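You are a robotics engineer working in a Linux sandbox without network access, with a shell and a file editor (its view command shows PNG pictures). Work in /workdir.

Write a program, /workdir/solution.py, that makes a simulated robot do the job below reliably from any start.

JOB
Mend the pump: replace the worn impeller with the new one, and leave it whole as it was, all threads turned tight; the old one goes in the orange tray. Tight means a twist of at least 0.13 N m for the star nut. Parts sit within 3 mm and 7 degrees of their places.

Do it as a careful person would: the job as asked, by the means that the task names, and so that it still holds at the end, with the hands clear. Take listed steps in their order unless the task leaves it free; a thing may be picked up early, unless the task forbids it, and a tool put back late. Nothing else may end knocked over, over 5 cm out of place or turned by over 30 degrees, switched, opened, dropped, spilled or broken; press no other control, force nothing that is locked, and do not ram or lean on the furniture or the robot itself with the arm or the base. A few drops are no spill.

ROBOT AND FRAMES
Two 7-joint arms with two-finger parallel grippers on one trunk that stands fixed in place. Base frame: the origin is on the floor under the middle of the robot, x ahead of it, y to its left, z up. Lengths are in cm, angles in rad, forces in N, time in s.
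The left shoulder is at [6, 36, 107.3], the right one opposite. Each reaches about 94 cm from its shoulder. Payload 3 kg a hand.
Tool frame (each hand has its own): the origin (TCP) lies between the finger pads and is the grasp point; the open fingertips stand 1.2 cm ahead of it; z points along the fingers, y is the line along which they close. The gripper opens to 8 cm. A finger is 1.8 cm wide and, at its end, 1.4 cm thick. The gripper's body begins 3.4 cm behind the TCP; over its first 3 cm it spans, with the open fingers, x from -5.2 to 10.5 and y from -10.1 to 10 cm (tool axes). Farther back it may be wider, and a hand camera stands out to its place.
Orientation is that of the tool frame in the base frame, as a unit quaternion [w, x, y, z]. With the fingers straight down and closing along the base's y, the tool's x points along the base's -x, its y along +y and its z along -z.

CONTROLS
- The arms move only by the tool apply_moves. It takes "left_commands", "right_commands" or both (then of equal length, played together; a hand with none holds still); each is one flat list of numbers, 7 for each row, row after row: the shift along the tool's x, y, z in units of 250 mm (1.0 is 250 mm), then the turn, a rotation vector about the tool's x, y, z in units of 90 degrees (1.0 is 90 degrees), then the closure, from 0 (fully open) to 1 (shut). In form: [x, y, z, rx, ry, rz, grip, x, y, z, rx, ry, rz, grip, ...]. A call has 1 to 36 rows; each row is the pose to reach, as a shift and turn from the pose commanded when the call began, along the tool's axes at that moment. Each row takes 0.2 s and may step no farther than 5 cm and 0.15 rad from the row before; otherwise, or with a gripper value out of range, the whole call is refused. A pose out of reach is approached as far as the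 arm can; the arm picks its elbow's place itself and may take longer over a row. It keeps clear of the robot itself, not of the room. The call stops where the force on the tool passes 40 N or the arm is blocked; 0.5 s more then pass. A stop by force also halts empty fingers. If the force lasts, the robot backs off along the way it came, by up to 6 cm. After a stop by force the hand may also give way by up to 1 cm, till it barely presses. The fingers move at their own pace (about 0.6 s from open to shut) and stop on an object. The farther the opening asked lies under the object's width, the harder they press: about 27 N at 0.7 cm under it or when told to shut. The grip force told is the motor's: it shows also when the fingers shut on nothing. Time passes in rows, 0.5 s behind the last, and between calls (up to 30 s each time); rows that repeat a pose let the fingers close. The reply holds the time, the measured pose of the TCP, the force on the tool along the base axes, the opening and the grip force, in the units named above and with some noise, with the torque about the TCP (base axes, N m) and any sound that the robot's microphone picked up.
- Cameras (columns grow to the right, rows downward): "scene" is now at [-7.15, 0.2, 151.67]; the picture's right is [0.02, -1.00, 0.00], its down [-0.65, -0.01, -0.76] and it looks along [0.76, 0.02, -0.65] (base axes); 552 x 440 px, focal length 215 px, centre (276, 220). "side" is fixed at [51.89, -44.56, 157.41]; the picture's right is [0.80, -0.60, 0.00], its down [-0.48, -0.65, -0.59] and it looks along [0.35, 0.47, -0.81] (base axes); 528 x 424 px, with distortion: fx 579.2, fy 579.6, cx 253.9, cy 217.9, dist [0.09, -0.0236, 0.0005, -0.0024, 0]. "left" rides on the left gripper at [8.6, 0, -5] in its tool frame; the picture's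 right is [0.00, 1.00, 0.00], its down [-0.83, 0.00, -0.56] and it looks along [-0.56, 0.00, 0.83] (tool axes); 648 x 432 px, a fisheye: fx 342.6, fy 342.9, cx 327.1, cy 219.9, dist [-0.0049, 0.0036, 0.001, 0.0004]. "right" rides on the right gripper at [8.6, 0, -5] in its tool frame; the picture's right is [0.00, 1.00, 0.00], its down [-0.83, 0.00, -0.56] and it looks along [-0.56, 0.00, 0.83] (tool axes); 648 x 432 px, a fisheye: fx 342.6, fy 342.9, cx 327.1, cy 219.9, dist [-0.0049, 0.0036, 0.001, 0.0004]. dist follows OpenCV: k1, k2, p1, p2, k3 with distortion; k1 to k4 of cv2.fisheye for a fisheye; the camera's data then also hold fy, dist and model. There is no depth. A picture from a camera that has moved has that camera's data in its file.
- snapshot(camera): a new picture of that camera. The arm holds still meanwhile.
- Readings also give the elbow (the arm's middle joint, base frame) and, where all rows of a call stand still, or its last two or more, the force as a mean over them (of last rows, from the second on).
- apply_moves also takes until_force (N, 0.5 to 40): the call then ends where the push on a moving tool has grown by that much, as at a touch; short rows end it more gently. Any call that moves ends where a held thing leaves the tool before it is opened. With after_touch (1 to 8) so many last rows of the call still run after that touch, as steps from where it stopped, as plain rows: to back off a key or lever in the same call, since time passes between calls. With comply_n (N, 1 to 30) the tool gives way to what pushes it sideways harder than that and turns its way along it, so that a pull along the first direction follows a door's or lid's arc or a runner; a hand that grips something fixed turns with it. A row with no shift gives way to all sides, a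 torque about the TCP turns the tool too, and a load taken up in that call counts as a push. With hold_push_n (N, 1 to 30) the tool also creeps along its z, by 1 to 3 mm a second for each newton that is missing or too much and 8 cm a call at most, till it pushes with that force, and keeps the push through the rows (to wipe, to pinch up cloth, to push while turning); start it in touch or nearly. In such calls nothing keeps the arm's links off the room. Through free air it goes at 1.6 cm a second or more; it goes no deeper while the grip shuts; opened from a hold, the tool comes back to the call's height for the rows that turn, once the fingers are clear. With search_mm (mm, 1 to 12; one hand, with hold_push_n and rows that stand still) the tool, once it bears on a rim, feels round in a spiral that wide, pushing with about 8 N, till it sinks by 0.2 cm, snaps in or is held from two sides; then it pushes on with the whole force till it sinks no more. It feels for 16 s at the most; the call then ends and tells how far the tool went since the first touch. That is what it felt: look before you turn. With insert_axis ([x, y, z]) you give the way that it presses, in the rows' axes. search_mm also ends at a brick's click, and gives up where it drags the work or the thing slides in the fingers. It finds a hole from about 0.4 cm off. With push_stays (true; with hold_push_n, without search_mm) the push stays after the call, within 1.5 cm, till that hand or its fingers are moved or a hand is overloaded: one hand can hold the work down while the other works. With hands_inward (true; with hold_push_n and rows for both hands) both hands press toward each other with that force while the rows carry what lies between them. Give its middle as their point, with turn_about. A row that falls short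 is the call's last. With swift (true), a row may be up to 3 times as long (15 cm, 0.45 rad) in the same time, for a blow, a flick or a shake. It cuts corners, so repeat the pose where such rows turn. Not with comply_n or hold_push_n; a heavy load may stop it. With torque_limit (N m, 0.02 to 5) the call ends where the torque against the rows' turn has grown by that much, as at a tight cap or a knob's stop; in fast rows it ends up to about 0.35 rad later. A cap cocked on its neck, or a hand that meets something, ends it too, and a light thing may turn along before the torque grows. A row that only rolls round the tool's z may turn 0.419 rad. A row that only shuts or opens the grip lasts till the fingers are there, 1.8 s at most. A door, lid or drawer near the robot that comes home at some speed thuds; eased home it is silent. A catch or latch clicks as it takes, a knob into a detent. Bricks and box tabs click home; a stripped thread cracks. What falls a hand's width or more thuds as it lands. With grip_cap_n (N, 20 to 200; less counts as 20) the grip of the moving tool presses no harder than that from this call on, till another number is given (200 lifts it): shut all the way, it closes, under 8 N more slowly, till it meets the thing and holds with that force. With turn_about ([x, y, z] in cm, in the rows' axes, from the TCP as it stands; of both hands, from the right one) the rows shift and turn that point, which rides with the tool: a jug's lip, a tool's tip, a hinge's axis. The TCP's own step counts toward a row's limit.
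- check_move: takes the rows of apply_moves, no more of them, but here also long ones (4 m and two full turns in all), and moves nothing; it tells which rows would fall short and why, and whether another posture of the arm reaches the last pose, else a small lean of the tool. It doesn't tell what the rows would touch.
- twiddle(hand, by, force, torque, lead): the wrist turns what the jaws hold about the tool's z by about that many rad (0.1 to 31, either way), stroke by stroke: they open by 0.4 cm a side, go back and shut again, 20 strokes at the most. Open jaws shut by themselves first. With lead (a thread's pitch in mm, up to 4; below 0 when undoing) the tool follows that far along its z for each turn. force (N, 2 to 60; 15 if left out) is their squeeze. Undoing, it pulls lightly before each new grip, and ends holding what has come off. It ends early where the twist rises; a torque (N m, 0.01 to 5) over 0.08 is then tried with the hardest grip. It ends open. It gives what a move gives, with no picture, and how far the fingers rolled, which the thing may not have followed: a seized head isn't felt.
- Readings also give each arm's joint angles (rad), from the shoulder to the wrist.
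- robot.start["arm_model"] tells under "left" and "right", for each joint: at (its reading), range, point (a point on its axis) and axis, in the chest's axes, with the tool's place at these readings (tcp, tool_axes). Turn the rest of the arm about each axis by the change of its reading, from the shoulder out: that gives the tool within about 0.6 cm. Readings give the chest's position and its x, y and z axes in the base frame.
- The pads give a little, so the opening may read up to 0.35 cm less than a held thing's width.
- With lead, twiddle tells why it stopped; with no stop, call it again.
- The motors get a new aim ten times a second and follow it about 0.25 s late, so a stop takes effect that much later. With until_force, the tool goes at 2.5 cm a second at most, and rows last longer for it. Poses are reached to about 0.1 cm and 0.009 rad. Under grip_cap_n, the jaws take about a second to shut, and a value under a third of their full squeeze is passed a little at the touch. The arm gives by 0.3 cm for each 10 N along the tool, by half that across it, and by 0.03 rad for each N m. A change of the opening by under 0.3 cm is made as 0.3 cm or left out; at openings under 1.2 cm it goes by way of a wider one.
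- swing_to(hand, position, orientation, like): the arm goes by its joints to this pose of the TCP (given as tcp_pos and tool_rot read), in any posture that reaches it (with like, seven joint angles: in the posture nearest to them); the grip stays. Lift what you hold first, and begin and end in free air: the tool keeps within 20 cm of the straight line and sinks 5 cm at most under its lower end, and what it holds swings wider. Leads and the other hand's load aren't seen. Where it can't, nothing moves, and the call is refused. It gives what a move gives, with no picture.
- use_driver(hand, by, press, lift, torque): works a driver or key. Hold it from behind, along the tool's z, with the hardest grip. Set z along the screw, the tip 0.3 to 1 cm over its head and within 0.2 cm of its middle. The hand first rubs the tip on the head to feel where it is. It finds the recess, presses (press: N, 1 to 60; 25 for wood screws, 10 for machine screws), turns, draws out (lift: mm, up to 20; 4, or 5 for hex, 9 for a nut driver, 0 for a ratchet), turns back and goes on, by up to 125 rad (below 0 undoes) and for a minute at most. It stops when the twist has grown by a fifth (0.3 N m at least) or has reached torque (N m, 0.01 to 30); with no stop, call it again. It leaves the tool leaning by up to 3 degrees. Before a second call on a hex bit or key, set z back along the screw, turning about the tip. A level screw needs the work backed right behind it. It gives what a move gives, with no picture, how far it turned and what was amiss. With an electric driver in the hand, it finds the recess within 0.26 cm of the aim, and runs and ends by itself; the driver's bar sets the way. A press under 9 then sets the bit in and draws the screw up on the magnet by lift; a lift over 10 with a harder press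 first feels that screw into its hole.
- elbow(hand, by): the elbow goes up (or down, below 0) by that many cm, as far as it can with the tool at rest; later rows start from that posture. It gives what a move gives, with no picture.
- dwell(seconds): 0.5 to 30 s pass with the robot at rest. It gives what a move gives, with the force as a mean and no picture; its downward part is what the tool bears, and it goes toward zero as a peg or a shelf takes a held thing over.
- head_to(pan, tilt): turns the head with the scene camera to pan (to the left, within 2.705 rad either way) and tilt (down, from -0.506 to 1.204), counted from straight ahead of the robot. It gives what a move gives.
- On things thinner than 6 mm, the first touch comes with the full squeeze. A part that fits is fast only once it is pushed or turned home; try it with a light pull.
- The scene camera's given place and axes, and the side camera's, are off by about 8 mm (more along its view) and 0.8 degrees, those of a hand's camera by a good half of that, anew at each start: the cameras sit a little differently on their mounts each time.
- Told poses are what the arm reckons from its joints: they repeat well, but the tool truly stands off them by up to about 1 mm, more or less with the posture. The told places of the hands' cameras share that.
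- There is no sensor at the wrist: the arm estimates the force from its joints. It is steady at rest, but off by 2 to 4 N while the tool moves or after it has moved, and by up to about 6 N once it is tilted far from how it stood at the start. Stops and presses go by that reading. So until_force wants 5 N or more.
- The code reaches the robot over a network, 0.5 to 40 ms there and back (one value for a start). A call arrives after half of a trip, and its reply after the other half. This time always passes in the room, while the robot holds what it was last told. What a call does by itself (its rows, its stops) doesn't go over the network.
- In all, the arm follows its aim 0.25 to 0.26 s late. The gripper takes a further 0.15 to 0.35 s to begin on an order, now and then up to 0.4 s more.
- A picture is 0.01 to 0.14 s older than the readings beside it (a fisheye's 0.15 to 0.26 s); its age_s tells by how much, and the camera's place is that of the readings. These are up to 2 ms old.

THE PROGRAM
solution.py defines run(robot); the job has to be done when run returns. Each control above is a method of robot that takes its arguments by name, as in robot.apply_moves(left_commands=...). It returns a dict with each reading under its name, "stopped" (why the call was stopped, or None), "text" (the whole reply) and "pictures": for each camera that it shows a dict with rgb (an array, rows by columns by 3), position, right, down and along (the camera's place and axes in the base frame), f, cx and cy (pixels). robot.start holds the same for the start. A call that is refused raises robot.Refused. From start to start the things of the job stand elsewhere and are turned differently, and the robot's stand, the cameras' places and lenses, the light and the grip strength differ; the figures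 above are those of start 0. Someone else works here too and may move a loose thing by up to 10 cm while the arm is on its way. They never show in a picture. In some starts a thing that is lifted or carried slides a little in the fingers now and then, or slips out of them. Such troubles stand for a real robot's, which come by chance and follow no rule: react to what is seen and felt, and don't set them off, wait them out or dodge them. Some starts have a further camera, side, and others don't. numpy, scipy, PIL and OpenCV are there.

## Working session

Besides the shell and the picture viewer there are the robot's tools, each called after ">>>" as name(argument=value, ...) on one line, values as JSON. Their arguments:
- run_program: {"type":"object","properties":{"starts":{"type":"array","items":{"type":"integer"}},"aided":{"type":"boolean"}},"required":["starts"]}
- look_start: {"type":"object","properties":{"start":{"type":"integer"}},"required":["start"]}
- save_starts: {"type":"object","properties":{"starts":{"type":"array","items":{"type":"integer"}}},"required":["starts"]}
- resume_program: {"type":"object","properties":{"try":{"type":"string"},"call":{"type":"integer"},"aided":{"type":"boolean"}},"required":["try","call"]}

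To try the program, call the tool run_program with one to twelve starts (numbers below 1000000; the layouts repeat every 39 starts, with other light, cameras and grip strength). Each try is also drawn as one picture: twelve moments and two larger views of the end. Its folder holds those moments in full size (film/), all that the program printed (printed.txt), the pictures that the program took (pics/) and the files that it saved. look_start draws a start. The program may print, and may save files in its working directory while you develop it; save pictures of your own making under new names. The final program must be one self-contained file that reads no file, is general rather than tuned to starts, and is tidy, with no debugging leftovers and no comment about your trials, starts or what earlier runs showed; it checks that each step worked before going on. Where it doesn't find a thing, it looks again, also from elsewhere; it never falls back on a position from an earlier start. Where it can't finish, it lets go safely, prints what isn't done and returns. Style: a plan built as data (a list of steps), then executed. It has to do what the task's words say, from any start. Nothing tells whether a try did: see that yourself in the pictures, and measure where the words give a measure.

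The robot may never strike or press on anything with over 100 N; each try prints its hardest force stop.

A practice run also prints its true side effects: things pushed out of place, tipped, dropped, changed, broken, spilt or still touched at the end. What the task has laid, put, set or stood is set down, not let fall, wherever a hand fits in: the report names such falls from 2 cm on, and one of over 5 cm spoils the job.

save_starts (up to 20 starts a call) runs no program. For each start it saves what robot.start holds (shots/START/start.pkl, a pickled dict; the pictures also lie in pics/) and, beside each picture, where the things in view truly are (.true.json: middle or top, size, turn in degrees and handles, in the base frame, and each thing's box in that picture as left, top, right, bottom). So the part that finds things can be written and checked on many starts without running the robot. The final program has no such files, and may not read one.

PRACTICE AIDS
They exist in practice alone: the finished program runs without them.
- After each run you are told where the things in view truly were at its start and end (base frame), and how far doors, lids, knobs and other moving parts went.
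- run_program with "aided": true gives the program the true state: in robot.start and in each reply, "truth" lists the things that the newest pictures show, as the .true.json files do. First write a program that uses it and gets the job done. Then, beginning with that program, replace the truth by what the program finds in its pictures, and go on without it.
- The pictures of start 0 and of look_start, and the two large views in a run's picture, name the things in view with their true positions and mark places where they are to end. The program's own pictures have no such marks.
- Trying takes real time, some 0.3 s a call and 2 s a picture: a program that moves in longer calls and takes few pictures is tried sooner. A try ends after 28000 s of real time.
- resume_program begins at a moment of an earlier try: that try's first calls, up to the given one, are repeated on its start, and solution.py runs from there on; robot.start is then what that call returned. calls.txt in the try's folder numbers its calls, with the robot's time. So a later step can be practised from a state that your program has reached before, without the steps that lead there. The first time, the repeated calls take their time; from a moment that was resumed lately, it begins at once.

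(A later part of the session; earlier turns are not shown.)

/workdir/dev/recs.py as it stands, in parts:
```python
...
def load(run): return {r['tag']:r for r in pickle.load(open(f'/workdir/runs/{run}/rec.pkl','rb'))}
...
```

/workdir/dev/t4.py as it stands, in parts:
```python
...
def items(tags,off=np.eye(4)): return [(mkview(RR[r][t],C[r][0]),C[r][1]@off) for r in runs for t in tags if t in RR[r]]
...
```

```bash
cd /workdir; ls; ls dev dev/src runs; cat dev/src/a_geom.py dev/src/b_parts.py dev/src/c_view.py
```

```text
dev
pics
runs
shots
solution.py
start0
dev:
cal.pkl
dims.py
e1.py
e10.py
e11.py
e2.py
e3.py
e4.py
e4b.py
e5.py
e6.py
e7.py
e9.py
handview.py
layouts.pkl
lib.py
mont.py
recs.py
src
summ.py
t1.py
t2.py
t3.py
t4.py
t5.py
v.png
v2.png
vt.py

dev/src:
a_geom.py
b_parts.py
c_view.py

runs:
003_start0
004_start0
005_start0
006_start0
007_start2
008_start12
009_start12
010_start12
011_start17
011_start3
011_start38
011_start5
012_start1
012_start15
012_start18
012_start2
012_start3
012_start5
013_start1
014_start1
015_start18
"""Mend the drain pump: swap the worn impeller for the new one.

Lengths are in cm, angles in rad, forces in N. A pose is a 4 x 4 matrix. A part's
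own frame has its origin in the middle of its foot and z up along its axis; the
pump's frame lies on the flange, with x toward the stud opposite the outlet.
"""
import math
from collections import namedtuple
from math import radians

import cv2
import numpy as np
from scipy.ndimage import map_coordinates
from scipy.spatial.transform import Rotation

UP = np.array([0.0, 0.0, 1.0])


# ---------------------------------------------------------------- geometry

def spin(vector):
    return Rotation.from_rotvec(np.array(vector, float)).as_matrix()


def rotvec(matrix):
    return Rotation.from_matrix(matrix).as_rotvec()


def pose(position=(0, 0, 0), rotation=None):
    result = np.eye(4)
    result[:3, 3] = position
    if rotation is not None:
        result[:3, :3] = rotation
    return result


def upright(position, yaw=0.0):
    return pose(position, spin(yaw * UP))


def apply(frame, points):
    return np.asarray(points, float) @ frame[:3, :3].T + frame[:3, 3]


def invert(frame):
    return pose(-frame[:3, :3].T @ frame[:3, 3], frame[:3, :3].T)


def shifted(frame, offset):
    return pose(frame[:3, 3] + offset, frame[:3, :3])


def nudged(frame, change):
    """The frame moved by a small shift and turn along its own axes."""
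    return frame @ pose(change[:3], spin(change[3:]))


def heading(frame):
    return math.atan2(frame[1, 0], frame[0, 0])


def wrap(angle):
    return (angle + math.pi) % math.tau - math.pi


def apart(first, second):
    """Level distance between two poses."""
    return float(np.linalg.norm(first[:2, 3] - second[:2, 3]))


class Prism:
    """A solid whose section is a rounded rectangle: a box, a cylinder or a tray."""

    def __init__(self, z0, z1, radius=0.0, half=(0.0, 0.0), at=(0.0, 0.0), frame=None,
                 rims=(True, True), bores=(0.0, 0.0), drawn=True):
        self.frame = (np.eye(4) if frame is None else frame) @ pose((*at, 0))
        self.back = invert(self.frame)
        self.ends, self.radius, self.half = (z0, z1), radius, np.array(half, float)
        self.rims, self.bores, self.drawn = rims, bores, drawn

    def ring(self, z, count, radius=None):
        """Points round the section at height z and their tangents, in its own frame."""
        radius = self.radius if radius is None else radius
        if not self.half.any():
            angle = (np.arange(count) + 0.5) * math.tau / count
            out = np.column_stack([np.cos(angle), np.sin(angle)])
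            flat = radius * out
        else:
            along = np.linspace(-1, 1, max(count // 4, 2))
            side = np.column_stack([np.ones_like(along), along])
            quarter = np.array([[0, 1], [-1, 0]])
            turns = [np.linalg.matrix_power(quarter, k) for k in range(4)]
            out = np.vstack([np.tile(turn[0], (len(along), 1)) for turn in turns])
            flat = np.vstack([side @ turn for turn in turns]) * self.half + radius * out
        level = np.zeros(len(flat))
        return (np.column_stack([flat, level + z]),
                np.column_stack([-out[:, 1], out[:, 0], level]))

    def skin(self, spacing=0.5, levels=None):
        """Points on its side faces."""
        girth = 4 * max(2 * self.half.max(), 0.5 * math.pi * self.radius)
        levels = levels or int((self.ends[1] - self.ends[0]) / spacing) + 2
        rings = [self.ring(z, max(int(girth / spacing), 16))[0]
                 for z in np.linspace(*self.ends, levels)]
        return apply(self.frame, np.vstack(rings))

    def distance(self, points):
        """Signed distance of points from its surface."""
        local = apply(self.back, points)
        beyond = np.abs(local[..., :2]) - self.half
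        side = (np.linalg.norm(np.maximum(beyond, 0), axis=-1)
                + np.minimum(beyond.max(axis=-1), 0) - self.radius)
        end = np.maximum(self.ends[0] - local[..., 2], local[..., 2] - self.ends[1])
        outside = np.hypot(np.maximum(side, 0), np.maximum(end, 0))
        return outside + np.minimum(np.maximum(side, end), 0)

    def edges(self, eye, spacing):
        """Points and tangents of the lines that it may show to an eye."""
        eye = apply(self.back, eye)
        lines = []
        for z, rim, bore in zip(self.ends, self.rims, self.bores):
            for radius in [self.radius] * rim + [bore] * bool(bore):
                girth = math.tau * radius + 4 * self.half.sum()
                lines.append(self.ring(z, max(int(girth / spacing), 12), radius))
        span = np.linalg.norm(eye[:2])
        if not self.half.any() and span > 1.2 * self.radius:
            heights = np.arange(self.ends[0] + spacing, self.ends[1] - spacing / 2, spacing)
            for side in (-1, 1):
                angle = math.atan2(eye[1], eye[0]) + side * math.acos(self.radius / span)
                foot = self.radius * np.array([math.cos(angle), math.sin(angle), 0])
                lines.append((foot + np.outer(heights, UP), np.tile(UP, (len(heights), 1))))
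        points, tangents = map(np.vstack, zip(*lines))
        return apply(self.frame, points), tangents @ self.frame[:3, :3].T


def box(x, y, z):
    return Prism(*z, half=((x[1] - x[0]) / 2, (y[1] - y[0]) / 2), at=(sum(x) / 2, sum(y) / 2),
                 drawn=False)


def distance(shape, points):
    return np.min([prism.distance(points) for prism in shape], axis=0)


def hidden(shape, points, eye):
    """Which of the points the shape hides from the eye."""
    toward = eye - points
    toward /= np.linalg.norm(toward, axis=1, keepdims=True)
    steps = np.geomspace(0.08, 14, 26)[:, None, None]
    return (distance(shape, points + steps * toward) < -0.025).any(axis=0)


# ------------------------------------------------------- the things' shapes

FLANGE = 4.6
STUD_ANGLES = (radians(-125), radians(125), 0.0)
STUDS = [(4.2 * math.cos(angle), 4.2 * math.sin(angle)) for angle in STUD_ANGLES]
NUT_SEAT = 2.7
OUTLET = pose((0, 0, 1.4), spin((0, -math.pi / 2, 0)))
TOP_RIM, NO_RIMS = (False, True), (False, False)

HOUSING = [Prism(0, 2.7, 3.3), Prism(2.7, 4.7, 1.48, rims=TOP_RIM, bores=(0, 1.17)),
           Prism(3.0, 5.8, 0.9, frame=OUTLET, rims=NO_RIMS, bores=(0, 0.7))]
HOUSING += [Prism(0, NUT_SEAT, 0.65, at=at, bores=(0.3, 0.3)) for at in STUDS]
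NUT = [Prism(0.03, 1.4, 0.97, bores=(0.24, 0.24))]
KEEPER = [Prism(0.05, 1.35, 0.7, bores=(0.3, 0))]
IMPELLER = [Prism(0, 0.25, 2.2, bores=(0.3, 0)), Prism(0.25, 2.02, 0.85, rims=TOP_RIM, bores=(0, 0.3))]
NUTS_ON = [Prism(NUT_SEAT, NUT_SEAT + 1.4, 0.97, at=at, bores=(0, 0.24)) for at in STUDS]
MOTOR = [Prism(-0.6, 0, 3.4), Prism(0, 0.25, 2.9, rims=TOP_RIM, bores=(0, 2.7)), Prism(0, 2.55, 0.29, rims=TOP_RIM)]
MOTOR += [Prism(-0.6, 0, 0.75, at=at) for at in STUDS]
MOTOR += [Prism(0, 3.55, 0.24, at=at, rims=TOP_RIM) for at in STUDS]
NEST = [box((-6.1, 3.7), (-3.8, 3.8), (-FLANGE, -2.6)), box((-4.8, 2.5), (-2.6, 2.6), (-2.6, -0.6))]
TRAY = [Prism(0, 2.5, 0.8, half=(4.7, 3.7), bores=(0, 0.5))]


def hand_shape(gap):
    """The gripper in its tool frame; the first four boxes are the fingers."""
    half = gap / 2
    spans = [((half, half + 1.4), 0.9, (-1.1, 1.2)), ((half + 0.5, half + 2.4), 1.1, (-3.4, -1.1))]
    fingers = [box((-x, x), sorted(side * v for v in y), z) for y, x, z in spans for side in (-1, 1)]
    return fingers + [box((-2.2, 2.2), (-10.2, 10.2), (-7, -3.4)),
                      box((-3.2, 3.2), (-10.4, 10.4), (-13, -7)),
                      box((-5.4, -2.2), (-1.8, 1.8), (-10, -3.9)),
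                      box((7.2, 11.2), (-1.5, 1.5), (-10, -4.6))]


# ------------------------------------------------------------------ vision

class View:
    """A picture and the camera that took it."""

    def __init__(self, picture, mount=np.eye(4), cover=()):
        axes = np.column_stack([picture[key] for key in ("right", "down", "along")])
        self.told = pose(picture["position"], spin(rotvec(axes)))
        self.camera = self.told @ mount
        self.rgb = picture["rgb"].astype(np.float32)
        self.size = np.array(self.rgb.shape[1::-1])
        self.focal = np.array([picture["f"], picture.get("fy", picture["f"])])
        self.middle = np.array([picture["cx"], picture["cy"]])
        self.fisheye = picture.get("model") == "fisheye"
        self.bend = np.r_[picture["dist"][::-1], 1.0] if self.fisheye else None
        self.covered = self.silhouette(cover, grow=4)

    def lens(self, points):
        """Pixels of points given in the camera's frame."""
        off = np.maximum(np.hypot(points[..., 0], points[..., 1]), 1e-9)
        angle = np.arctan2(off, points[..., 2])
        if self.fisheye:
            radius = angle * np.polyval(self.bend, angle ** 2)
        else:
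            radius = np.tan(np.minimum(angle, 1.5))
        return points[..., :2] * (radius / off)[..., None] * self.focal + self.middle

    def pixels(self, points):
        return self.lens(apply(invert(self.camera), points))

    def ground(self, pixels, height):
        """Where the rays through pixels meet a level plane."""
        flat = (np.asarray(pixels, float) - self.middle) / self.focal
        radius = np.maximum(np.linalg.norm(flat, axis=-1, keepdims=True), 1e-9)
        angle = radius / np.polyval(self.bend, radius ** 2) if self.fisheye else np.arctan(radius)
        rays = np.concatenate([flat / radius * np.sin(angle), np.cos(angle)], axis=-1)
        rays = rays @ self.camera[:3, :3].T
        eye = self.camera[:3, 3]
        return eye + rays * (height - eye[2]) / np.minimum(rays[..., 2:], -0.02)

    def silhouette(self, solids, grow=0):
        """The pixels covered by solids, given as (shape, pose)."""
        mask = np.zeros(self.rgb.shape[:2], np.uint8)
        for shape, frame in solids:
            for prism in shape:
                pixels = self.pixels(apply(frame, prism.skin(levels=2)))
                hull = cv2.convexHull(np.round(pixels * 8).astype(np.int32))
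                cv2.fillConvexPoly(mask, hull, 1, shift=3)
        return grown(mask, grow)

    def clear(self, pixels, margin=4):
        """Which pixels lie in the picture and are not covered."""
        inside = ((pixels >= margin) & (pixels < self.size - 1 - margin)).all(axis=-1)
        column, row = np.clip(np.round(pixels), 0, self.size - 1).astype(int).T
        return inside & ~self.covered[row, column]

    def tones(self):
        """The picture as brightness and two stressed colour differences."""
        red, green, blue = np.moveaxis(cv2.GaussianBlur(self.rgb, (0, 0), 0.6), 2, 0)
        return np.stack([(red + green + blue) / 3, red - green, 0.7 * (green - blue)])


def grown(mask, by):
    kernel = cv2.getStructuringElement(cv2.MORPH_ELLIPSE, (2 * by + 1,) * 2)
    return cv2.dilate(mask.astype(np.uint8), kernel).astype(bool)


class Sighting:
    """A shape's edges as matched in one view. Poses here are in the camera's frame."""

    def __init__(self, view, shape):
        self.view, self.shape, self.tones = view, shape, view.tones()

    def outline(self, frame):
        eye = invert(frame)[:3, 3]
        spacing = 2.5 * np.linalg.norm(eye) / self.view.focal[0]
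        lines = [prism.edges(eye, spacing) for prism in self.shape if prism.drawn]
        points, tangents = map(np.vstack, zip(*lines))
        pixels = self.view.lens(apply(frame, points))
        run = self.view.lens(apply(frame, points + 0.01 * tangents)) - pixels
        run /= np.maximum(np.linalg.norm(run, axis=1, keepdims=True), 1e-9)
        keep = self.view.clear(pixels) & ~hidden(self.shape, points, eye)
        self.points, self.normals = points[keep], run[keep] @ [[0, 1], [-1, 0]]
        return pixels[keep]

    def slide(self, pixels, reach):
        """The shift of the whole outline that best lines it up with the picture's edges."""
        rows, columns = np.gradient(self.tones, axis=(1, 2))
        slope = columns + 1j * rows
        field = (slope ** 2).sum(axis=0) / ((np.abs(slope) ** 2).sum(axis=0) + 9)
        field = cv2.GaussianBlur(np.dstack([field.real, field.imag]), (0, 0), 1.2)
        field = np.pad(field, ((reach, reach), (reach, reach), (0, 0)))
        twice = (self.normals @ [1, 1j]) ** 2
        score = np.zeros((2 * reach + 1,) * 2)
        for (column, row), way in zip(np.round(pixels).astype(int), twice):
            patch = field[row:row + 2 * reach + 1, column:column + 2 * reach + 1]
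            score += patch[..., 0] * way.real + patch[..., 1] * way.imag
        return np.array(np.unravel_index(score.argmax(), score.shape))[::-1] - reach

    def match(self, frame, reach, slide=0):
        """Look across each outline point for the picture's edge."""
        pixels = self.outline(frame)
        if slide:
            pixels = pixels + self.slide(pixels, slide)
        offsets = np.arange(-reach - 1.5, reach + 1.75, 0.5)
        across = pixels[:, None] + offsets[:, None] * self.normals[:, None]
        run = (self.normals @ [[0, 1], [-1, 0]])[:, None]
        grid = np.stack([across - 1.2 * run, across, across + 1.2 * run])
        profile = np.stack([map_coordinates(tone, [grid[..., 1], grid[..., 0]], order=1,
                                            mode="nearest").mean(axis=0) for tone in self.tones])
        step = np.linalg.norm(profile[..., 4:] - profile[..., :-4], axis=0)
        left, centre, right = step[:, :-2], step[:, 1:-1], step[:, 2:]
        offsets = offsets[3:-3]
        merit = (centre >= left) * (centre > right) * centre / (centre + 12)
        merit = merit * np.exp(-(offsets / reach) ** 2) * (centre > 3.5)
        best = np.arange(len(pixels)), merit.argmax(axis=1)
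        curve = np.minimum(left - 2 * centre + right, -1e-6)[best]
        found = offsets[best[1]] + np.clip(0.25 * (left - right)[best] / curve, -0.3, 0.3)
        self.targets = pixels + found[:, None] * self.normals
        self.weights = (merit[best] > 0) * (centre / (centre + 8))[best]

    def misses(self, frame):
        return ((self.view.lens(apply(frame, self.points)) - self.targets) * self.normals).sum(1)


def fit(sightings, frames, spread, slide=0):
    """Find the numbers x for which frames(x) lays each shape on its picture's edges.

    spread is how far each number may be expected from 0. Returns x and, for each
    sighting, the share of its outline that was found.
    """
    spread = np.asarray(spread, float)
    x = np.zeros(len(spread))

    def misses(at):
        return np.concatenate([s.misses(f) for s, f in zip(sightings, frames(at))])

    for stage, reach in enumerate((5, 4, 2.5, 2)):
        for sighting, frame in zip(sightings, frames(x)):
            sighting.match(frame, reach, slide * (stage == 0))
        strength = np.concatenate([s.weights for s in sightings])
        for scale in [30] * bool(slide and stage == 0) + [reach / 2, reach / 3, reach / 3]:
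            now = misses(x)
            slope = np.column_stack([(misses(x + 1e-4 * unit) - now) / 1e-4
                                     for unit in np.eye(len(x))])
            weight = 0.3 * strength / (1 + (now / scale) ** 2) ** 2
            x -= np.linalg.solve(slope.T * weight @ slope + np.diag(spread ** -2.0),
                                 slope.T * weight @ now + x / spread ** 2)
    return x, [((np.abs(s.misses(f)) < 1.2) & (s.weights > 0)).sum() / max(len(s.points), 20)
               for s, f in zip(sightings, frames(x))]
```

```bash
cd /workdir; cat dev/lib.py; echo ------; cat dev/e10.py; echo ------; cat dev/e11.py; echo ------; cat dev/vt.py; echo -----; cat dev/recs.py dev/mont.py
```

```text
import numpy as np, cv2, math, pickle
from scipy.spatial.transform import Rotation as Rot

def qmat(q):
    return Rot.from_quat([q[1],q[2],q[3],q[0]]).as_matrix()
def rv(v): return Rot.from_rotvec(np.asarray(v,float)).as_matrix()
DOWN=np.diag([-1.,1.,-1.])
def down(yaw=0.0,tilt=0.0):
    """fingers down; yaw about base z; tilt>0: fingers point forward (away from camera side)"""
    return rv([0,0,yaw])@rv([0,-tilt,0])@DOWN

class Arm:
    def __init__(s,robot,hand):
        s.r=robot; s.h=hand; s.last=robot.start; s.grip=1-s.last[hand+'_finger_gap']/8.0
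        s.grip=min(1,max(0,s.grip)); s.n=0
    def get(s,k): return s.last[s.h+'_'+k]
    @property
    def p(s): return np.array(s.get('tcp_pos'),float)
    @property
    def R(s): return qmat(s.get('tool_rot'))
    def rows(s,poses,grips=None):
        p0,R0=s.p,s.R; out=[]
        for i,(p,R) in enumerate(poses):
            d=R0.T@(np.asarray(p)-p0)/25.0
            w=Rot.from_matrix(R0.T@R).as_rotvec()/(np.pi/2)
            out+=list(d)+list(w)+[s.grip if grips is None else grips[i]]
        return [float(x) for x in out]
    def call(s,rows,**kw):
        s.last=s.r.apply_moves(**{s.h+'_commands':rows},**kw); return s.last
    def go(s,p,R=None,step=4.0,turn=0.13,hold=0,**kw):
        p=np.asarray(p,float); R=s.R if R is None else R
        for _ in range(6):
            p0,R0=s.p,s.R
            w=Rot.from_matrix(R0.T@R).as_rotvec()
            if turn>0.15:
                w=np.array([0,0,w[2]]); p=p0
            n=max(1,int(np.ceil(max(np.linalg.norm(p-p0)/step,np.linalg.norm(w)/turn))))
            m=min(n,36-hold)
            poses=[(p0+(p-p0)*k/n,R0@rv(w*k/n)) for k in range(1,m+1)]
            poses+=[poses[-1]]*hold
            r=s.call(s.rows(poses),**kw)
            if m==n or r['stopped']: return r
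        return r
    def jaw(s,gap,n=1,**kw):
        s.grip=float(np.clip(1-gap/8.0,0,1))
        return s.call([0,0,0,0,0,0,s.grip]*n,**kw)
    def check(s,p,R):
        return s.r.check_move(**{s.h+'_commands':s.rows([(p,R)])})
    def snap(s,cam=None):
        s.shot=s.r.snapshot(camera=cam or s.h); return s.shot['pictures'][cam or s.h]
    def say(s,tag):
        f=lambda k: np.round(s.get(k),3).tolist()
        print(tag,'t',s.last['time_s'],'p',f('tcp_pos'),'z',np.round(s.R[:,2],3).tolist(),'F',f('force'),'T',f('torque'),'gap',s.get('finger_gap'),'gf',s.get('grasp_force'),'stop',s.last['stopped'])
def thing(r,name):
    return [t for t in r['truth'] if t['name']==name]
import time as _t
_T0=_t.time()
def tr(r,names=('star nut',)):
    print('   rt%.0f'%(_t.time()-_T0),end='')
    for t in r.get('truth',[]):
        if t['name'] in names: print('  ',t['name'][-7:],t.get('centre'),t.get('yaw'),t.get('tilt'),end=';')
    print()
def extra(r):
    return [l for l in r['text'].split('\n') if not l.startswith(('right_','left_','chest','head','time','stopped','left joints','right joints'))]
def yawof(R): return math.degrees(math.atan2(-R[0,1],R[1,1]))
------
d=math.radians
def strokes(L,sweep,nrow,n,G,O,**kw):
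    ax=L.R.T@np.array([0,0,1.])
    if abs(ax[2])>0.995: ax=np.array([0,0,-1.])
    def row(a,g): return [0,0,0]+list(map(float,ax*a/(np.pi/2)))+[g]
    rows=[]
    for s in range(n):
        rows+=row(0,G)
        for k in range(1,nrow+1): rows+=row(sweep*k/nrow,G)
        rows+=row(sweep,O)
        for k in range(nrow-1,-1,-1): rows+=row(sweep*k/nrow,O)
    L.grip=O
    return L.call(rows,**kw)
def run(robot):
    L=Arm(robot,'left'); rec=[]
    c=np.array([77.02,15.98])
    def snap(tag,cam=None):
        p=L.snap(cam); rec.append(dict(tag=tag,pic=p,p=L.p,R=L.R,gap=L.get('finger_gap'),truth=L.shot['truth'],q=L.get('joint angles')))
        pickle.dump(rec,open('rec.pkl','wb'))
    L.last=robot.dwell(seconds=0.5); L.grip=0
    N=('pump housing','drain pump motor','star nut')
    def pick(xy,z,gap,tag,yaw=0):
        L.go([L.p[0],L.p[1],90]); L.grip=1-gap/8
        L.go([xy[0],xy[1],90],down(yaw)); L.go([xy[0],xy[1],z+4],hold=1); snap(tag+' above'); L.go([xy[0],xy[1],z],step=1,hold=1); L.jaw(0); L.say('grip'); snap(tag+' held')
        L.go(L.p+[0,0,1],step=0.5); L.go([L.p[0],L.p[1],90],step=2)
    def search(push,mm,tag):
        L.call([0,0,0,0,0,0,L.grip]*2,hold_push_n=push,search_mm=mm); L.say(tag+' search'); print(extra(L.last)); tr(L.last,N)
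    pick([78.0,37.0],79.2,4.2,'housing')
    L.go([c[0],c[1],90]); L.go([c[0]+0.15,c[1]+0.1,87.6],down(0),step=1,hold=1); search(8,4,'hous')
    L.go(L.p+[0,0,-1],step=0.2,until_force=6); L.say('hous seat'); tr(L.last,N); snap('housing in')
    L.jaw(4.2); L.go(L.p+[0,0,5]); snap('housing on'); tr(L.shot,N)
    G=1-1.2/8; O=1-2.45/8
    for k,(ang,mid,src) in enumerate(((-125,-125,(66.1,34.0)),(125,-55,(65.9,38.5)),(0,0,(66.1,43.0)))):
        n=np.array([c[0]+4.2*math.cos(d(ang)),c[1]+4.2*math.sin(d(ang)),83.85]); sw=95.9; y0=d(mid+sw/2); Rm=down(y0)
        pick(src,76.55,2.8,'nut%d'%k)
        L.go([n[0],n[1],90],Rm); L.go(n+[0,0,1.4],Rm,step=1,hold=1); snap('nut%d over'%k)
        if k==0:
            for o in [(0,0),(0.1,0),(0.2,0),(-0.1,0),(-0.2,0),(0,0.1),(0,0.2),(0,-0.1),(0,-0.2)]:
                L.go([L.p[0],L.p[1],85.2],step=0.5); L.go([n[0]+o[0],n[1]+o[1],85.2],Rm,hold=1); L.go([n[0]+o[0],n[1]+o[1],85.2],Rm,hold=1)
                L.go(L.p+[0,0,-1.3],step=0.15,until_force=5); L.say('nut off %s'%(o,)); tr(L.last,N)
            L.go([L.p[0],L.p[1],85.2],step=0.5); L.go(n+[0,0,1.35],Rm,hold=1); L.go(n+[0,0,1.35],Rm,hold=1)
        if k==1:
            L.go(n+[0.2,0.1,1.1],Rm,hold=1); search(5,4,'nut'); n[:2]=L.p[:2]
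        else:
            L.go(L.p+[0,0,-1.3],step=0.15,until_force=5); L.say('nut touch'); tr(L.last,N)
        snap('nut%d set'%k)
        z0=L.p[2]
        for i in range(14):
            strokes(L,-d(sw),4,1 if i<3 else 3,G,O,torque_limit=0.3); L.say('strokes %d'%i); print(extra(L.last)); tr(L.last,N)
            if L.last['stopped']: break
            L.go([n[0],n[1],max(83.85,z0-0.06*max(0,i-1))],Rm)
        snap('nut%d tight'%k)
        for i in range(3):
            L.last=robot.dwell(seconds=1); L.say('dwell')
        L.jaw(2.45); 
        for i in range(2):
            L.last=robot.dwell(seconds=1); L.say('dwell open'); 
        tr(L.last,N)
        if k==1:
            for t in (0.15,0.25,0.4):
                L.go(n,down(d(mid+10)),hold=1); L.last=robot.twiddle(hand='left',by=0.5,force=20,torque=t,lead=0.8); L.say('twiddle %s'%t); print(extra(L.last)); tr(L.last,N)
        else:
            for t in ((0.2,0.3,0.45,0.7,1.0,2.0) if k==0 else (0.3,0.3,0.3,0.3)):
                L.go(n,down(d(mid+20)),hold=1); L.jaw(0); L.last=robot.dwell(seconds=1); L.say('before')
                L.go(n,down(d(mid-20)),turn=0.04,torque_limit=t); L.say('tq %s yaw %.1f'%(t,yawof(L.R)-mid-20)); print(extra(L.last)); tr(L.last,N)
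                L.last=robot.dwell(seconds=1); L.say('after'); L.jaw(2.45)
        L.go(L.p+[0,0,4]); snap('nut%d done'%k)
------
d=math.radians
def run(robot):
    L=Arm(robot,'left'); R=Arm(robot,'right'); rec=[]
    def snap(tag):
        p=L.snap('right'); rec.append(dict(tag=tag,pic=p,p=L.p,R=L.R,gap=L.get('finger_gap'),truth=L.shot['truth'],q=L.get('joint angles')))
        pickle.dump(rec,open('rec.pkl','wb'))
    R.go([55,-25,108],down(d(70),d(0))); R.go([55,-15,108],down(d(90),d(56)),hold=1); R.say('R'); L.last=R.last
    L.grip=1-2.45/8
    for y in (0,-90,-180):
        L.go([55,8,112],down(d(y)),hold=2); L.say('L'); snap('y%d'%y)
    L.go([55,8,112],down(d(-90)),hold=1); L.jaw(8,3); snap('open')
    L.go([55,5,112],down(d(-90),d(80)),hold=2); L.say('L'); snap('front')
    L.jaw(2.45,3); snap('front2')
------
import sys,glob,time,pickle
sys.path.insert(0,'/workdir/dev')
from recs import load
from mont import mont
src=''.join(open(f).read() for f in sorted(glob.glob('/workdir/dev/src/*.py')))
exec(compile(src,'main','exec'))
from PIL import Image,ImageDraw
def tool(r): return pose(r['p'],r['R'])
def mkview(r,mount=np.eye(4)):
    v=View(r['pic'],mount,[(hand_shape(r['gap'])[:4],tool(r))]); return v
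def overlay(s,frame,S=3,pad=25,box=None,gam=0.75):
    px=s.view.lens(apply(frame,s.points))
    if box is None:
        lo=np.maximum(px.min(0)-pad,0).astype(int); hi=np.minimum(px.max(0)+pad,s.view.size).astype(int)
    else: lo,hi=np.array(box[:2]),np.array(box[2:])
    im=(np.clip(s.view.rgb[lo[1]:hi[1],lo[0]:hi[0]]/255,0,1)**gam*255).astype('uint8')
    im=cv2.resize(im,None,fx=S,fy=S,interpolation=cv2.INTER_CUBIC)
    ok=(np.abs(s.misses(frame))<1.2)&(s.weights>0)
    for p,o in zip((px-lo+0.5)*S-0.5,ok): cv2.circle(im,(int(round(p[0])),int(round(p[1]))),1,(0,255,0) if o else (255,0,0),-1)
    return im
def truth(r,name): return [t for t in r['truth'] if t['name']==name]
def calib(run,tags=('over','y30','y50','y-60','y-70','y-170','tilt'),zs=0.02):
    R=load(run); shape=HOUSING+NUTS_ON
    h=truth(R['over'],'pump housing')[0]['centre']; P=upright((h[0]+0.5,h[1],79.7)); M=np.eye(4)
    S=[Sighting(mkview(R[t]),shape) for t in tags if t in R]
    for slide in (35,8):
        def frames(x):
            m=nudged(M,x[:6]); Q=nudged(P,np.r_[x[6:9],0,0,x[9]])
            return [invert(s.view.told@m)@shifted(Q,sl) for s,sl in zip(S,x[10:].reshape(-1,3))]
        x,q=fit(S,frames,[.4,.4,.4,.01,.01,.01,1,1,zs,.05]+[0.03]*3*len(S),slide=slide); F=frames(x)
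        M,P=nudged(M,x[:6]),nudged(P,np.r_[x[6:9],0,0,x[9]])
    return R,S,F,x,q,M,P
RUNS=['011_start3','011_start5','011_start17','011_start38','012_start1','012_start2','012_start3','012_start5','012_start15','012_start18']
-----
import pickle,sys
sys.path.insert(0,'/workdir/dev')
from mont import mont
def load(run): return {r['tag']:r for r in pickle.load(open(f'/workdir/runs/{run}/rec.pkl','rb'))}
def show(run,tags,out='/workdir/dev/v.png',cols=3,scale=1.0,crop=None):
    R=load(run); mont([R[t]['pic']['rgb'] for t in tags],out,cols,scale,crop,labels=tags)
import sys
from PIL import Image, ImageDraw
def mont(files,out,cols=4,scale=1.0,crop=None,labels=None):
    ims=[Image.open(f).convert('RGB') if isinstance(f,str) else Image.fromarray(f) for f in files]
    if crop: ims=[i.crop(crop) for i in ims]
    ims=[i.resize((int(i.width*scale),int(i.height*scale)),Image.LANCZOS) for i in ims]
    w=max(i.width for i in ims);h=max(i.height for i in ims)
    rows=(len(ims)+cols-1)//cols
    M=Image.new('RGB',(w*cols,h*rows))
    d=ImageDraw.Draw(M)
    for k,i in enumerate(ims):
        M.paste(i,((k%cols)*w,(k//cols)*h))
        lab=labels[k] if labels else (files[k][-30:] if isinstance(files[k],str) else str(k))
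        d.text(((k%cols)*w+2,(k//cols)*h+2),str(lab),fill=(255,255,0))
    M.save(out)
```

View /workdir/start0/pics/000_left.png

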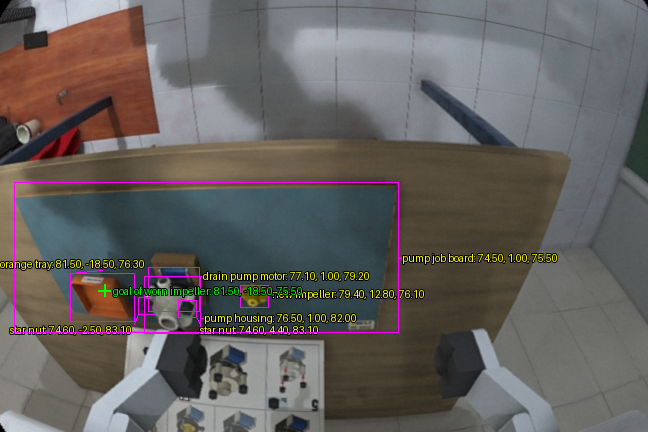

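View /workdir/start0/pics/000_scene.png

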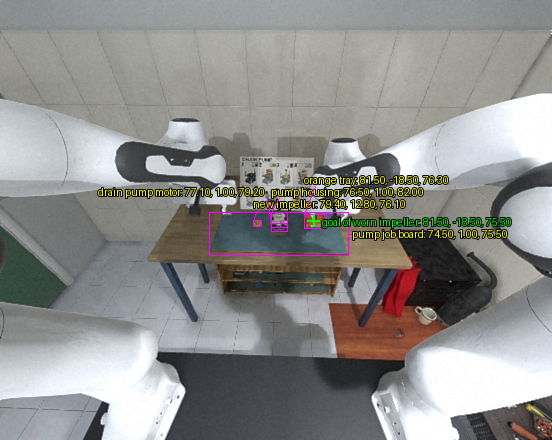

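```bash
cd /workdir; cat shots/0/pics/000_left.true.json | head -c 4000; echo; cat dev/e9.py; python3 -c "
import pickle,numpy as np
L=pickle.load(open('dev/layouts.pkl','rb'))
print(type(L))
for k,l in (L.items() if isinstance(L,dict) else enumerate(L)): print(k,l)
"
```

```text
{"time_s": 0.0, "things": [{"name": "new impeller", "centre": [79.4, 12.8, 76.1], "size": [4.4, 4.4, 2.0], "yaw": -102.0, "tilt": 0, "foot_top_z": [75.1, 77.1], "box": [240, 285, 268, 307]}, {"name": "pump housing", "centre": [76.5, 1.0, 82.0], "size": [8.2, 10.6, 4.7], "yaw": -90.0, "tilt": 0, "foot_top_z": [79.7, 84.4], "box": [144, 276, 200, 333]}, {"name": "impeller keeper", "centre": [77.0, 1.0, 82.4], "size": [1.4, 1.4, 1.4], "yaw": -90.0, "tilt": 0, "foot_top_z": [81.7, 83.1]}, {"name": "star nut", "centre": [81.2, 1.0, 83.1], "size": [2.1, 2.0, 1.4], "yaw": -90.0, "tilt": 0, "foot_top_z": [82.4, 83.8]}, {"name": "star nut", "centre": [74.6, 4.4, 83.1], "size": [2.1, 2.0, 1.4], "yaw": -90.0, "tilt": 0, "foot_top_z": [82.4, 83.8], "box": [178, 300, 196, 317]}, {"name": "star nut", "centre": [74.6, -2.5, 83.1], "size": [2.1, 2.0, 1.4], "yaw": -90.0, "tilt": 0, "foot_top_z": [82.4, 83.8], "box": [138, 297, 155, 314]}, {"name": "pump scrap", "top": [81.5, -18.5, 75.5], "size": [10.4, 8.4], "yaw": -90.0}, {"name": "drain pump motor", "centre": [77.1, 1.0, 79.2], "size": [8.4, 9.8, 8.2], "yaw": -90.0, "tilt": 0, "foot_top_z": [75.1, 83.3], "box": [148, 267, 199, 311]}, {"name": "orange tray", "centre": [81.5, -18.5, 76.3], "size": [11.0, 9.0, 2.5], "yaw": -90.0, "tilt": 0, "foot_top_z": [75.1, 77.6], "box": [70, 273, 134, 321]}, {"name": "pump job board", "centre": [74.5, 1.0, 75.5], "size": [66.0, 30.0, 3.1], "yaw": -90.0, "tilt": 0, "foot_top_z": [74.0, 77.1], "box": [14, 182, 398, 332]}]}
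d=math.radians
def run(robot):
    L=Arm(robot,'left'); rec=[]
    c=np.array([77.04,15.98])
    def snap(tag,cam=None):
        p=L.snap(cam); rec.append(dict(tag=tag,pic=p,p=L.p,R=L.R,gap=L.get('finger_gap'),truth=L.shot['truth'],q=L.get('joint angles')))
        pickle.dump(rec,open('rec.pkl','wb'))
    L.last=robot.dwell(seconds=0.5); L.grip=0
    N=('pump housing','drain pump motor','impeller keeper','new impeller')
    def pick(xy,z,gap,tag,yaw=0):
        L.go([L.p[0],L.p[1],90],down(0)); L.grip=1-gap/8
        L.go([xy[0],xy[1],90],down(yaw)); L.go([xy[0],xy[1],z+4],hold=1); snap(tag+' above'); L.go([xy[0],xy[1],z],step=1,hold=1); L.jaw(0); L.say('grip'); snap(tag+' held')
        L.go(L.p+[0,0,1],step=0.5); L.go([L.p[0],L.p[1],90],step=2)
    def tol(p0,ztop,zin,offs,tag,f=6):
        for o in offs:
            q=p0+np.array(o)
            L.go([L.p[0],L.p[1],ztop],step=0.5); L.go([q[0],q[1],ztop],down(0),hold=1); L.go([q[0],q[1],ztop],down(0),hold=1)
            L.go([q[0],q[1],zin],step=0.2,until_force=f); L.say('%s off %s'%(tag,o)); print(extra(L.last)); tr(L.last,N)
        L.go([L.p[0],L.p[1],ztop],step=0.5)
    def search(push,mm,tag):
        L.call([0,0,0,0,0,0,L.grip]*2,hold_push_n=push,search_mm=mm); L.say(tag+' search'); print(extra(L.last)); tr(L.last,N)
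    # impeller
    pick([67.6,-1.9],77.6,3.0,'new')
    L.go([c[0],c[1],90]); L.go([c[0],c[1],85.3],down(0),step=1,hold=1); snap('new over')
    tol(c,85.2,83.8,[(0,0),(0.05,0),(0.1,0),(0.15,0),(0.2,0),(-0.05,0),(-0.1,0),(-0.15,0),(0,0.1),(0,-0.1),(0,0.15),(0,-0.15)],'imp')
    L.go([c[0]+0.25,c[1],85.0],down(0),hold=1); search(6,5,'imp'); snap('new in')
    L.go(L.p+[0,0,-3],step=0.25,until_force=6); L.say('seat'); tr(L.last,N)
    L.jaw(3.0); L.go(L.p+[0,0,5]); snap('new on'); tr(L.shot,N)
    # keeper
    pick([66.1,29.0],76.55,2.6,'keeper')
    L.go([c[0],c[1],90]); L.go([c[0],c[1],84.2],down(0),step=1,hold=1); snap('keeper over')
    tol(c,84.1,83.45,[(0,0),(0.1,0),(0.15,0),(0.2,0),(-0.1,0),(-0.15,0),(0,0.1),(0,-0.1)],'keep',5)
    L.go([c[0],c[1],84.0],down(0),hold=1)
    for f in (5,10,15,20):
        L.go([c[0],c[1],82.0],step=0.1,until_force=f); L.say('push %d'%f); print(extra(L.last)); tr(L.last,N)
        if L.get('force')[2]>22: break
    snap('keeper in'); L.go(L.p+[0,0,0.3]); L.say('relax'); tr(L.last,N)
    L.jaw(2.6); L.go(L.p+[0,0,5]); snap('keeper on'); tr(L.shot,N)
    # housing
    pick([78.0,37.0],79.2,4.2,'housing')
    L.go([c[0],c[1],90]); L.go([c[0],c[1],87.8],down(0),step=1,hold=1); snap('housing over')
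    tol(c,87.7,86.4,[(0,0),(0.05,0),(0.1,0),(0.15,0),(0.2,0),(-0.1,0),(-0.15,0),(0,0.1),(0,-0.1),(0,0.15),(0,-0.15)],'hous')
    for a in (1,2,3,-1,-2,-3):
        L.go([L.p[0],L.p[1],87.7],step=0.5); L.go([c[0],c[1],87.7],down(d(a)),hold=1); L.go([c[0],c[1],86.4],step=0.2,until_force=6); L.say('hous yaw %d'%a); tr(L.last,N)
    L.go([L.p[0],L.p[1],87.7],step=0.5); L.go([c[0],c[1],87.7],down(0),hold=1); L.go([c[0],c[1],83.2],step=0.2,until_force=6); L.say('hous seat'); print(extra(L.last)); tr(L.last,N); snap('housing in')
    L.jaw(4.2); L.go(L.p+[0,0,5]); snap('housing on'); tr(L.shot,N)
<class 'dict'>
0 {'c': array([77.,  1.]), 'new': array([79.4, 12.8]), 'tray': array([ 81.5, -18.5]), 'tyaw': -90.0}
1 {'c': array([77., 16.]), 'new': array([67.6, -1.9]), 'tray': array([83.2,  3.1]), 'tyaw': -97.0}
2 {'c': array([77., 11.]), 'new': array([67.3, -1.2]), 'tray': array([81.7, -4.3]), 'tyaw': -55.0}
3 {'c': array([82., 11.]), 'new': array([68.7, 10.6]), 'tray': array([85.8, -1.5]), 'tyaw': -67.0}
4 {'c': array([77., 11.]), 'new': array([68. , -3.1]), 'tray': array([82.8, -3.3]), 'tyaw': 45.0}
5 {'c': array([82., 21.]), 'new': array([68.6, 12.3]), 'tray': array([87.3,  6.3]), 'tyaw': -127.0}
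6 {'c': array([77., 11.]), 'new': array([68.1, -1.9]), 'tray': array([82. , -2.1]), 'tyaw': -103.0}
7 {'c': array([77., 11.]), 'new': array([71.2,  2.3]), 'tray': array([81.5, -8.5]), 'tyaw': -90.0}
8 {'c': array([77., 11.]), 'new': array([69.6, -9.4]), 'tray': array([81.5, -8.5]), 'tyaw': -90.0}
9 {'c': array([77., 16.]), 'new': array([70. , -4.3]), 'tray': array([83.1,  3.6]), 'tyaw': -19.0}
10 {'c': array([77., 11.]), 'new': array([63.1,  4.9]), 'tray': array([83.1, -3.4]), 'tyaw': 141.0}
11 {'c': array([77.,  6.]), 'new': array([73.4, 17.1]), 'tray': array([ 81.5, -13.5]), 'tyaw': -90.0}
12 {'c': array([82., 11.]), 'new': array([71.5, -1.2]), 'tray': array([87.1, -4.4]), 'tyaw': 10.0}
13 {'c': array([77., 11.]), 'new': array([63.1, -4.2]), 'tray': array([80.8, -1.5]), 'tyaw': -65.0}
14 {'c': array([77.,  6.]), 'new': array([63.4,  1.3]), 'tray': array([ 81.5, -13.5]), 'tyaw': -90.0}
15 {'c': array([77., 16.]), 'new': array([66.6,  5.1]), 'tray': array([80.6,  1.1]), 'tyaw': 97.0}
16 {'c': array([77., 11.]), 'new': array([76.4,  3. ]), 'tray': array([81.5, -8.5]), 'tyaw': -90.0}
17 {'c': array([82., 11.]), 'new': array([69.7, -8.3]), 'tray': array([87.7,  0.6]), 'tyaw': -3.0}
18 {'c': array([77.,  1.]), 'new': array([ 71.6, -18.8]), 'tray': array([ 83., -14.]), 'tyaw': 132.0}
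19 {'c': array([77., 11.]), 'new': array([67.5, -8.1]), 'tray': array([80.6, -1.5]), 'tyaw': 177.0}
20 {'c': array([77., 11.]), 'new': array([69.6, -8.5]), 'tray': array([82.1, -4.8]), 'tyaw': -112.0}
21 {'c': array([77.,  1.]), 'new': array([63.5, -7.9]), 'tray': array([ 80.6, -12.6]), 'tyaw': 39.0}
22 {'c': array([77.,  6.]), 'new': array([71.9, -9.1]), 'tray': array([83.4, -6.5]), 'tyaw': 75.0}
23 {'c': array([82., 16.]), 'new': array([78.5,  2.9]), 'tray': array([88.4,  4.5]), 'tyaw': 91.0}
24 {'c': array([77., 11.]), 'new': array([62.9,  7.5]), 'tray': array([81.5, -8.5]), 'tyaw': -90.0}
25 {'c': array([82., 11.]), 'new': array([69.8, -6.1]), 'tray': array([86.5, -8.5]), 'tyaw': -90.0}
26 {'c': array([77.,  1.]), 'new': array([ 68.2, -18.1]), 'tray': array([ 80.6, -14.4]), 'tyaw': -81.0}
27 {'c': array([82., 16.]), 'new': array([68.9, -2. ]), 'tray': array([86.3,  3.1]), 'tyaw': -101.0}
28 {'c': array([77.,  1.]), 'new': array([71.9, 13.1]), 'tray': array([ 80.8, -15.3]), 'tyaw': -108.0}
29 {'c': array([77., 11.]), 'new': array([65.2, -5.3]), 'tray': array([81.5, -8.5]), 'tyaw': -90.0}
30 {'c': array([77.,  1.]), 'new': array([76.7, 10.5]), 'tray': array([ 81.5, -18.5]), 'tyaw': -90.0}
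31 {'c': array([77., 16.]), 'new': array([68.6, -2.2]), 'tray': array([84.2,  4.3]), 'tyaw': 83.0}
32 {'c': array([77., 11.]), 'new': array([71. ,  2.6]), 'tray': array([83.7, -2. ]), 'tyaw': 161.0}
33 {'c': array([82., 16.]), 'new': array([69.3,  8.8]), 'tray': array([85.7, -0.1]), 'tyaw': 158.0}
34 {'c': array([77., 11.]), 'new': array([72.1, -7.1]), 'tray': array([81.5, -8.5]), 'tyaw': -90.0}
35 {'c': array([77.,  1.]), 'new': array([ 68.2, -11. ]), 'tray': array([ 81.5, -18.5]), 'tyaw': -90.0}
36 {'c': array([77.,  6.]), 'new': array([68.5, 17.2]), 'tray': array([ 81.5, -13.5]), 'tyaw': -90.0}
37 {'c': array([77.,  6.]), 'new': array([68.6, -7.8]), 'tray': array([ 81.5, -13.5]), 'tyaw': -90.0}
38 {'c': array([77., 21.]), 'new': array([74.6, 11.4]), 'tray': array([81.5,  1.5]), 'tyaw': -90.0}
```

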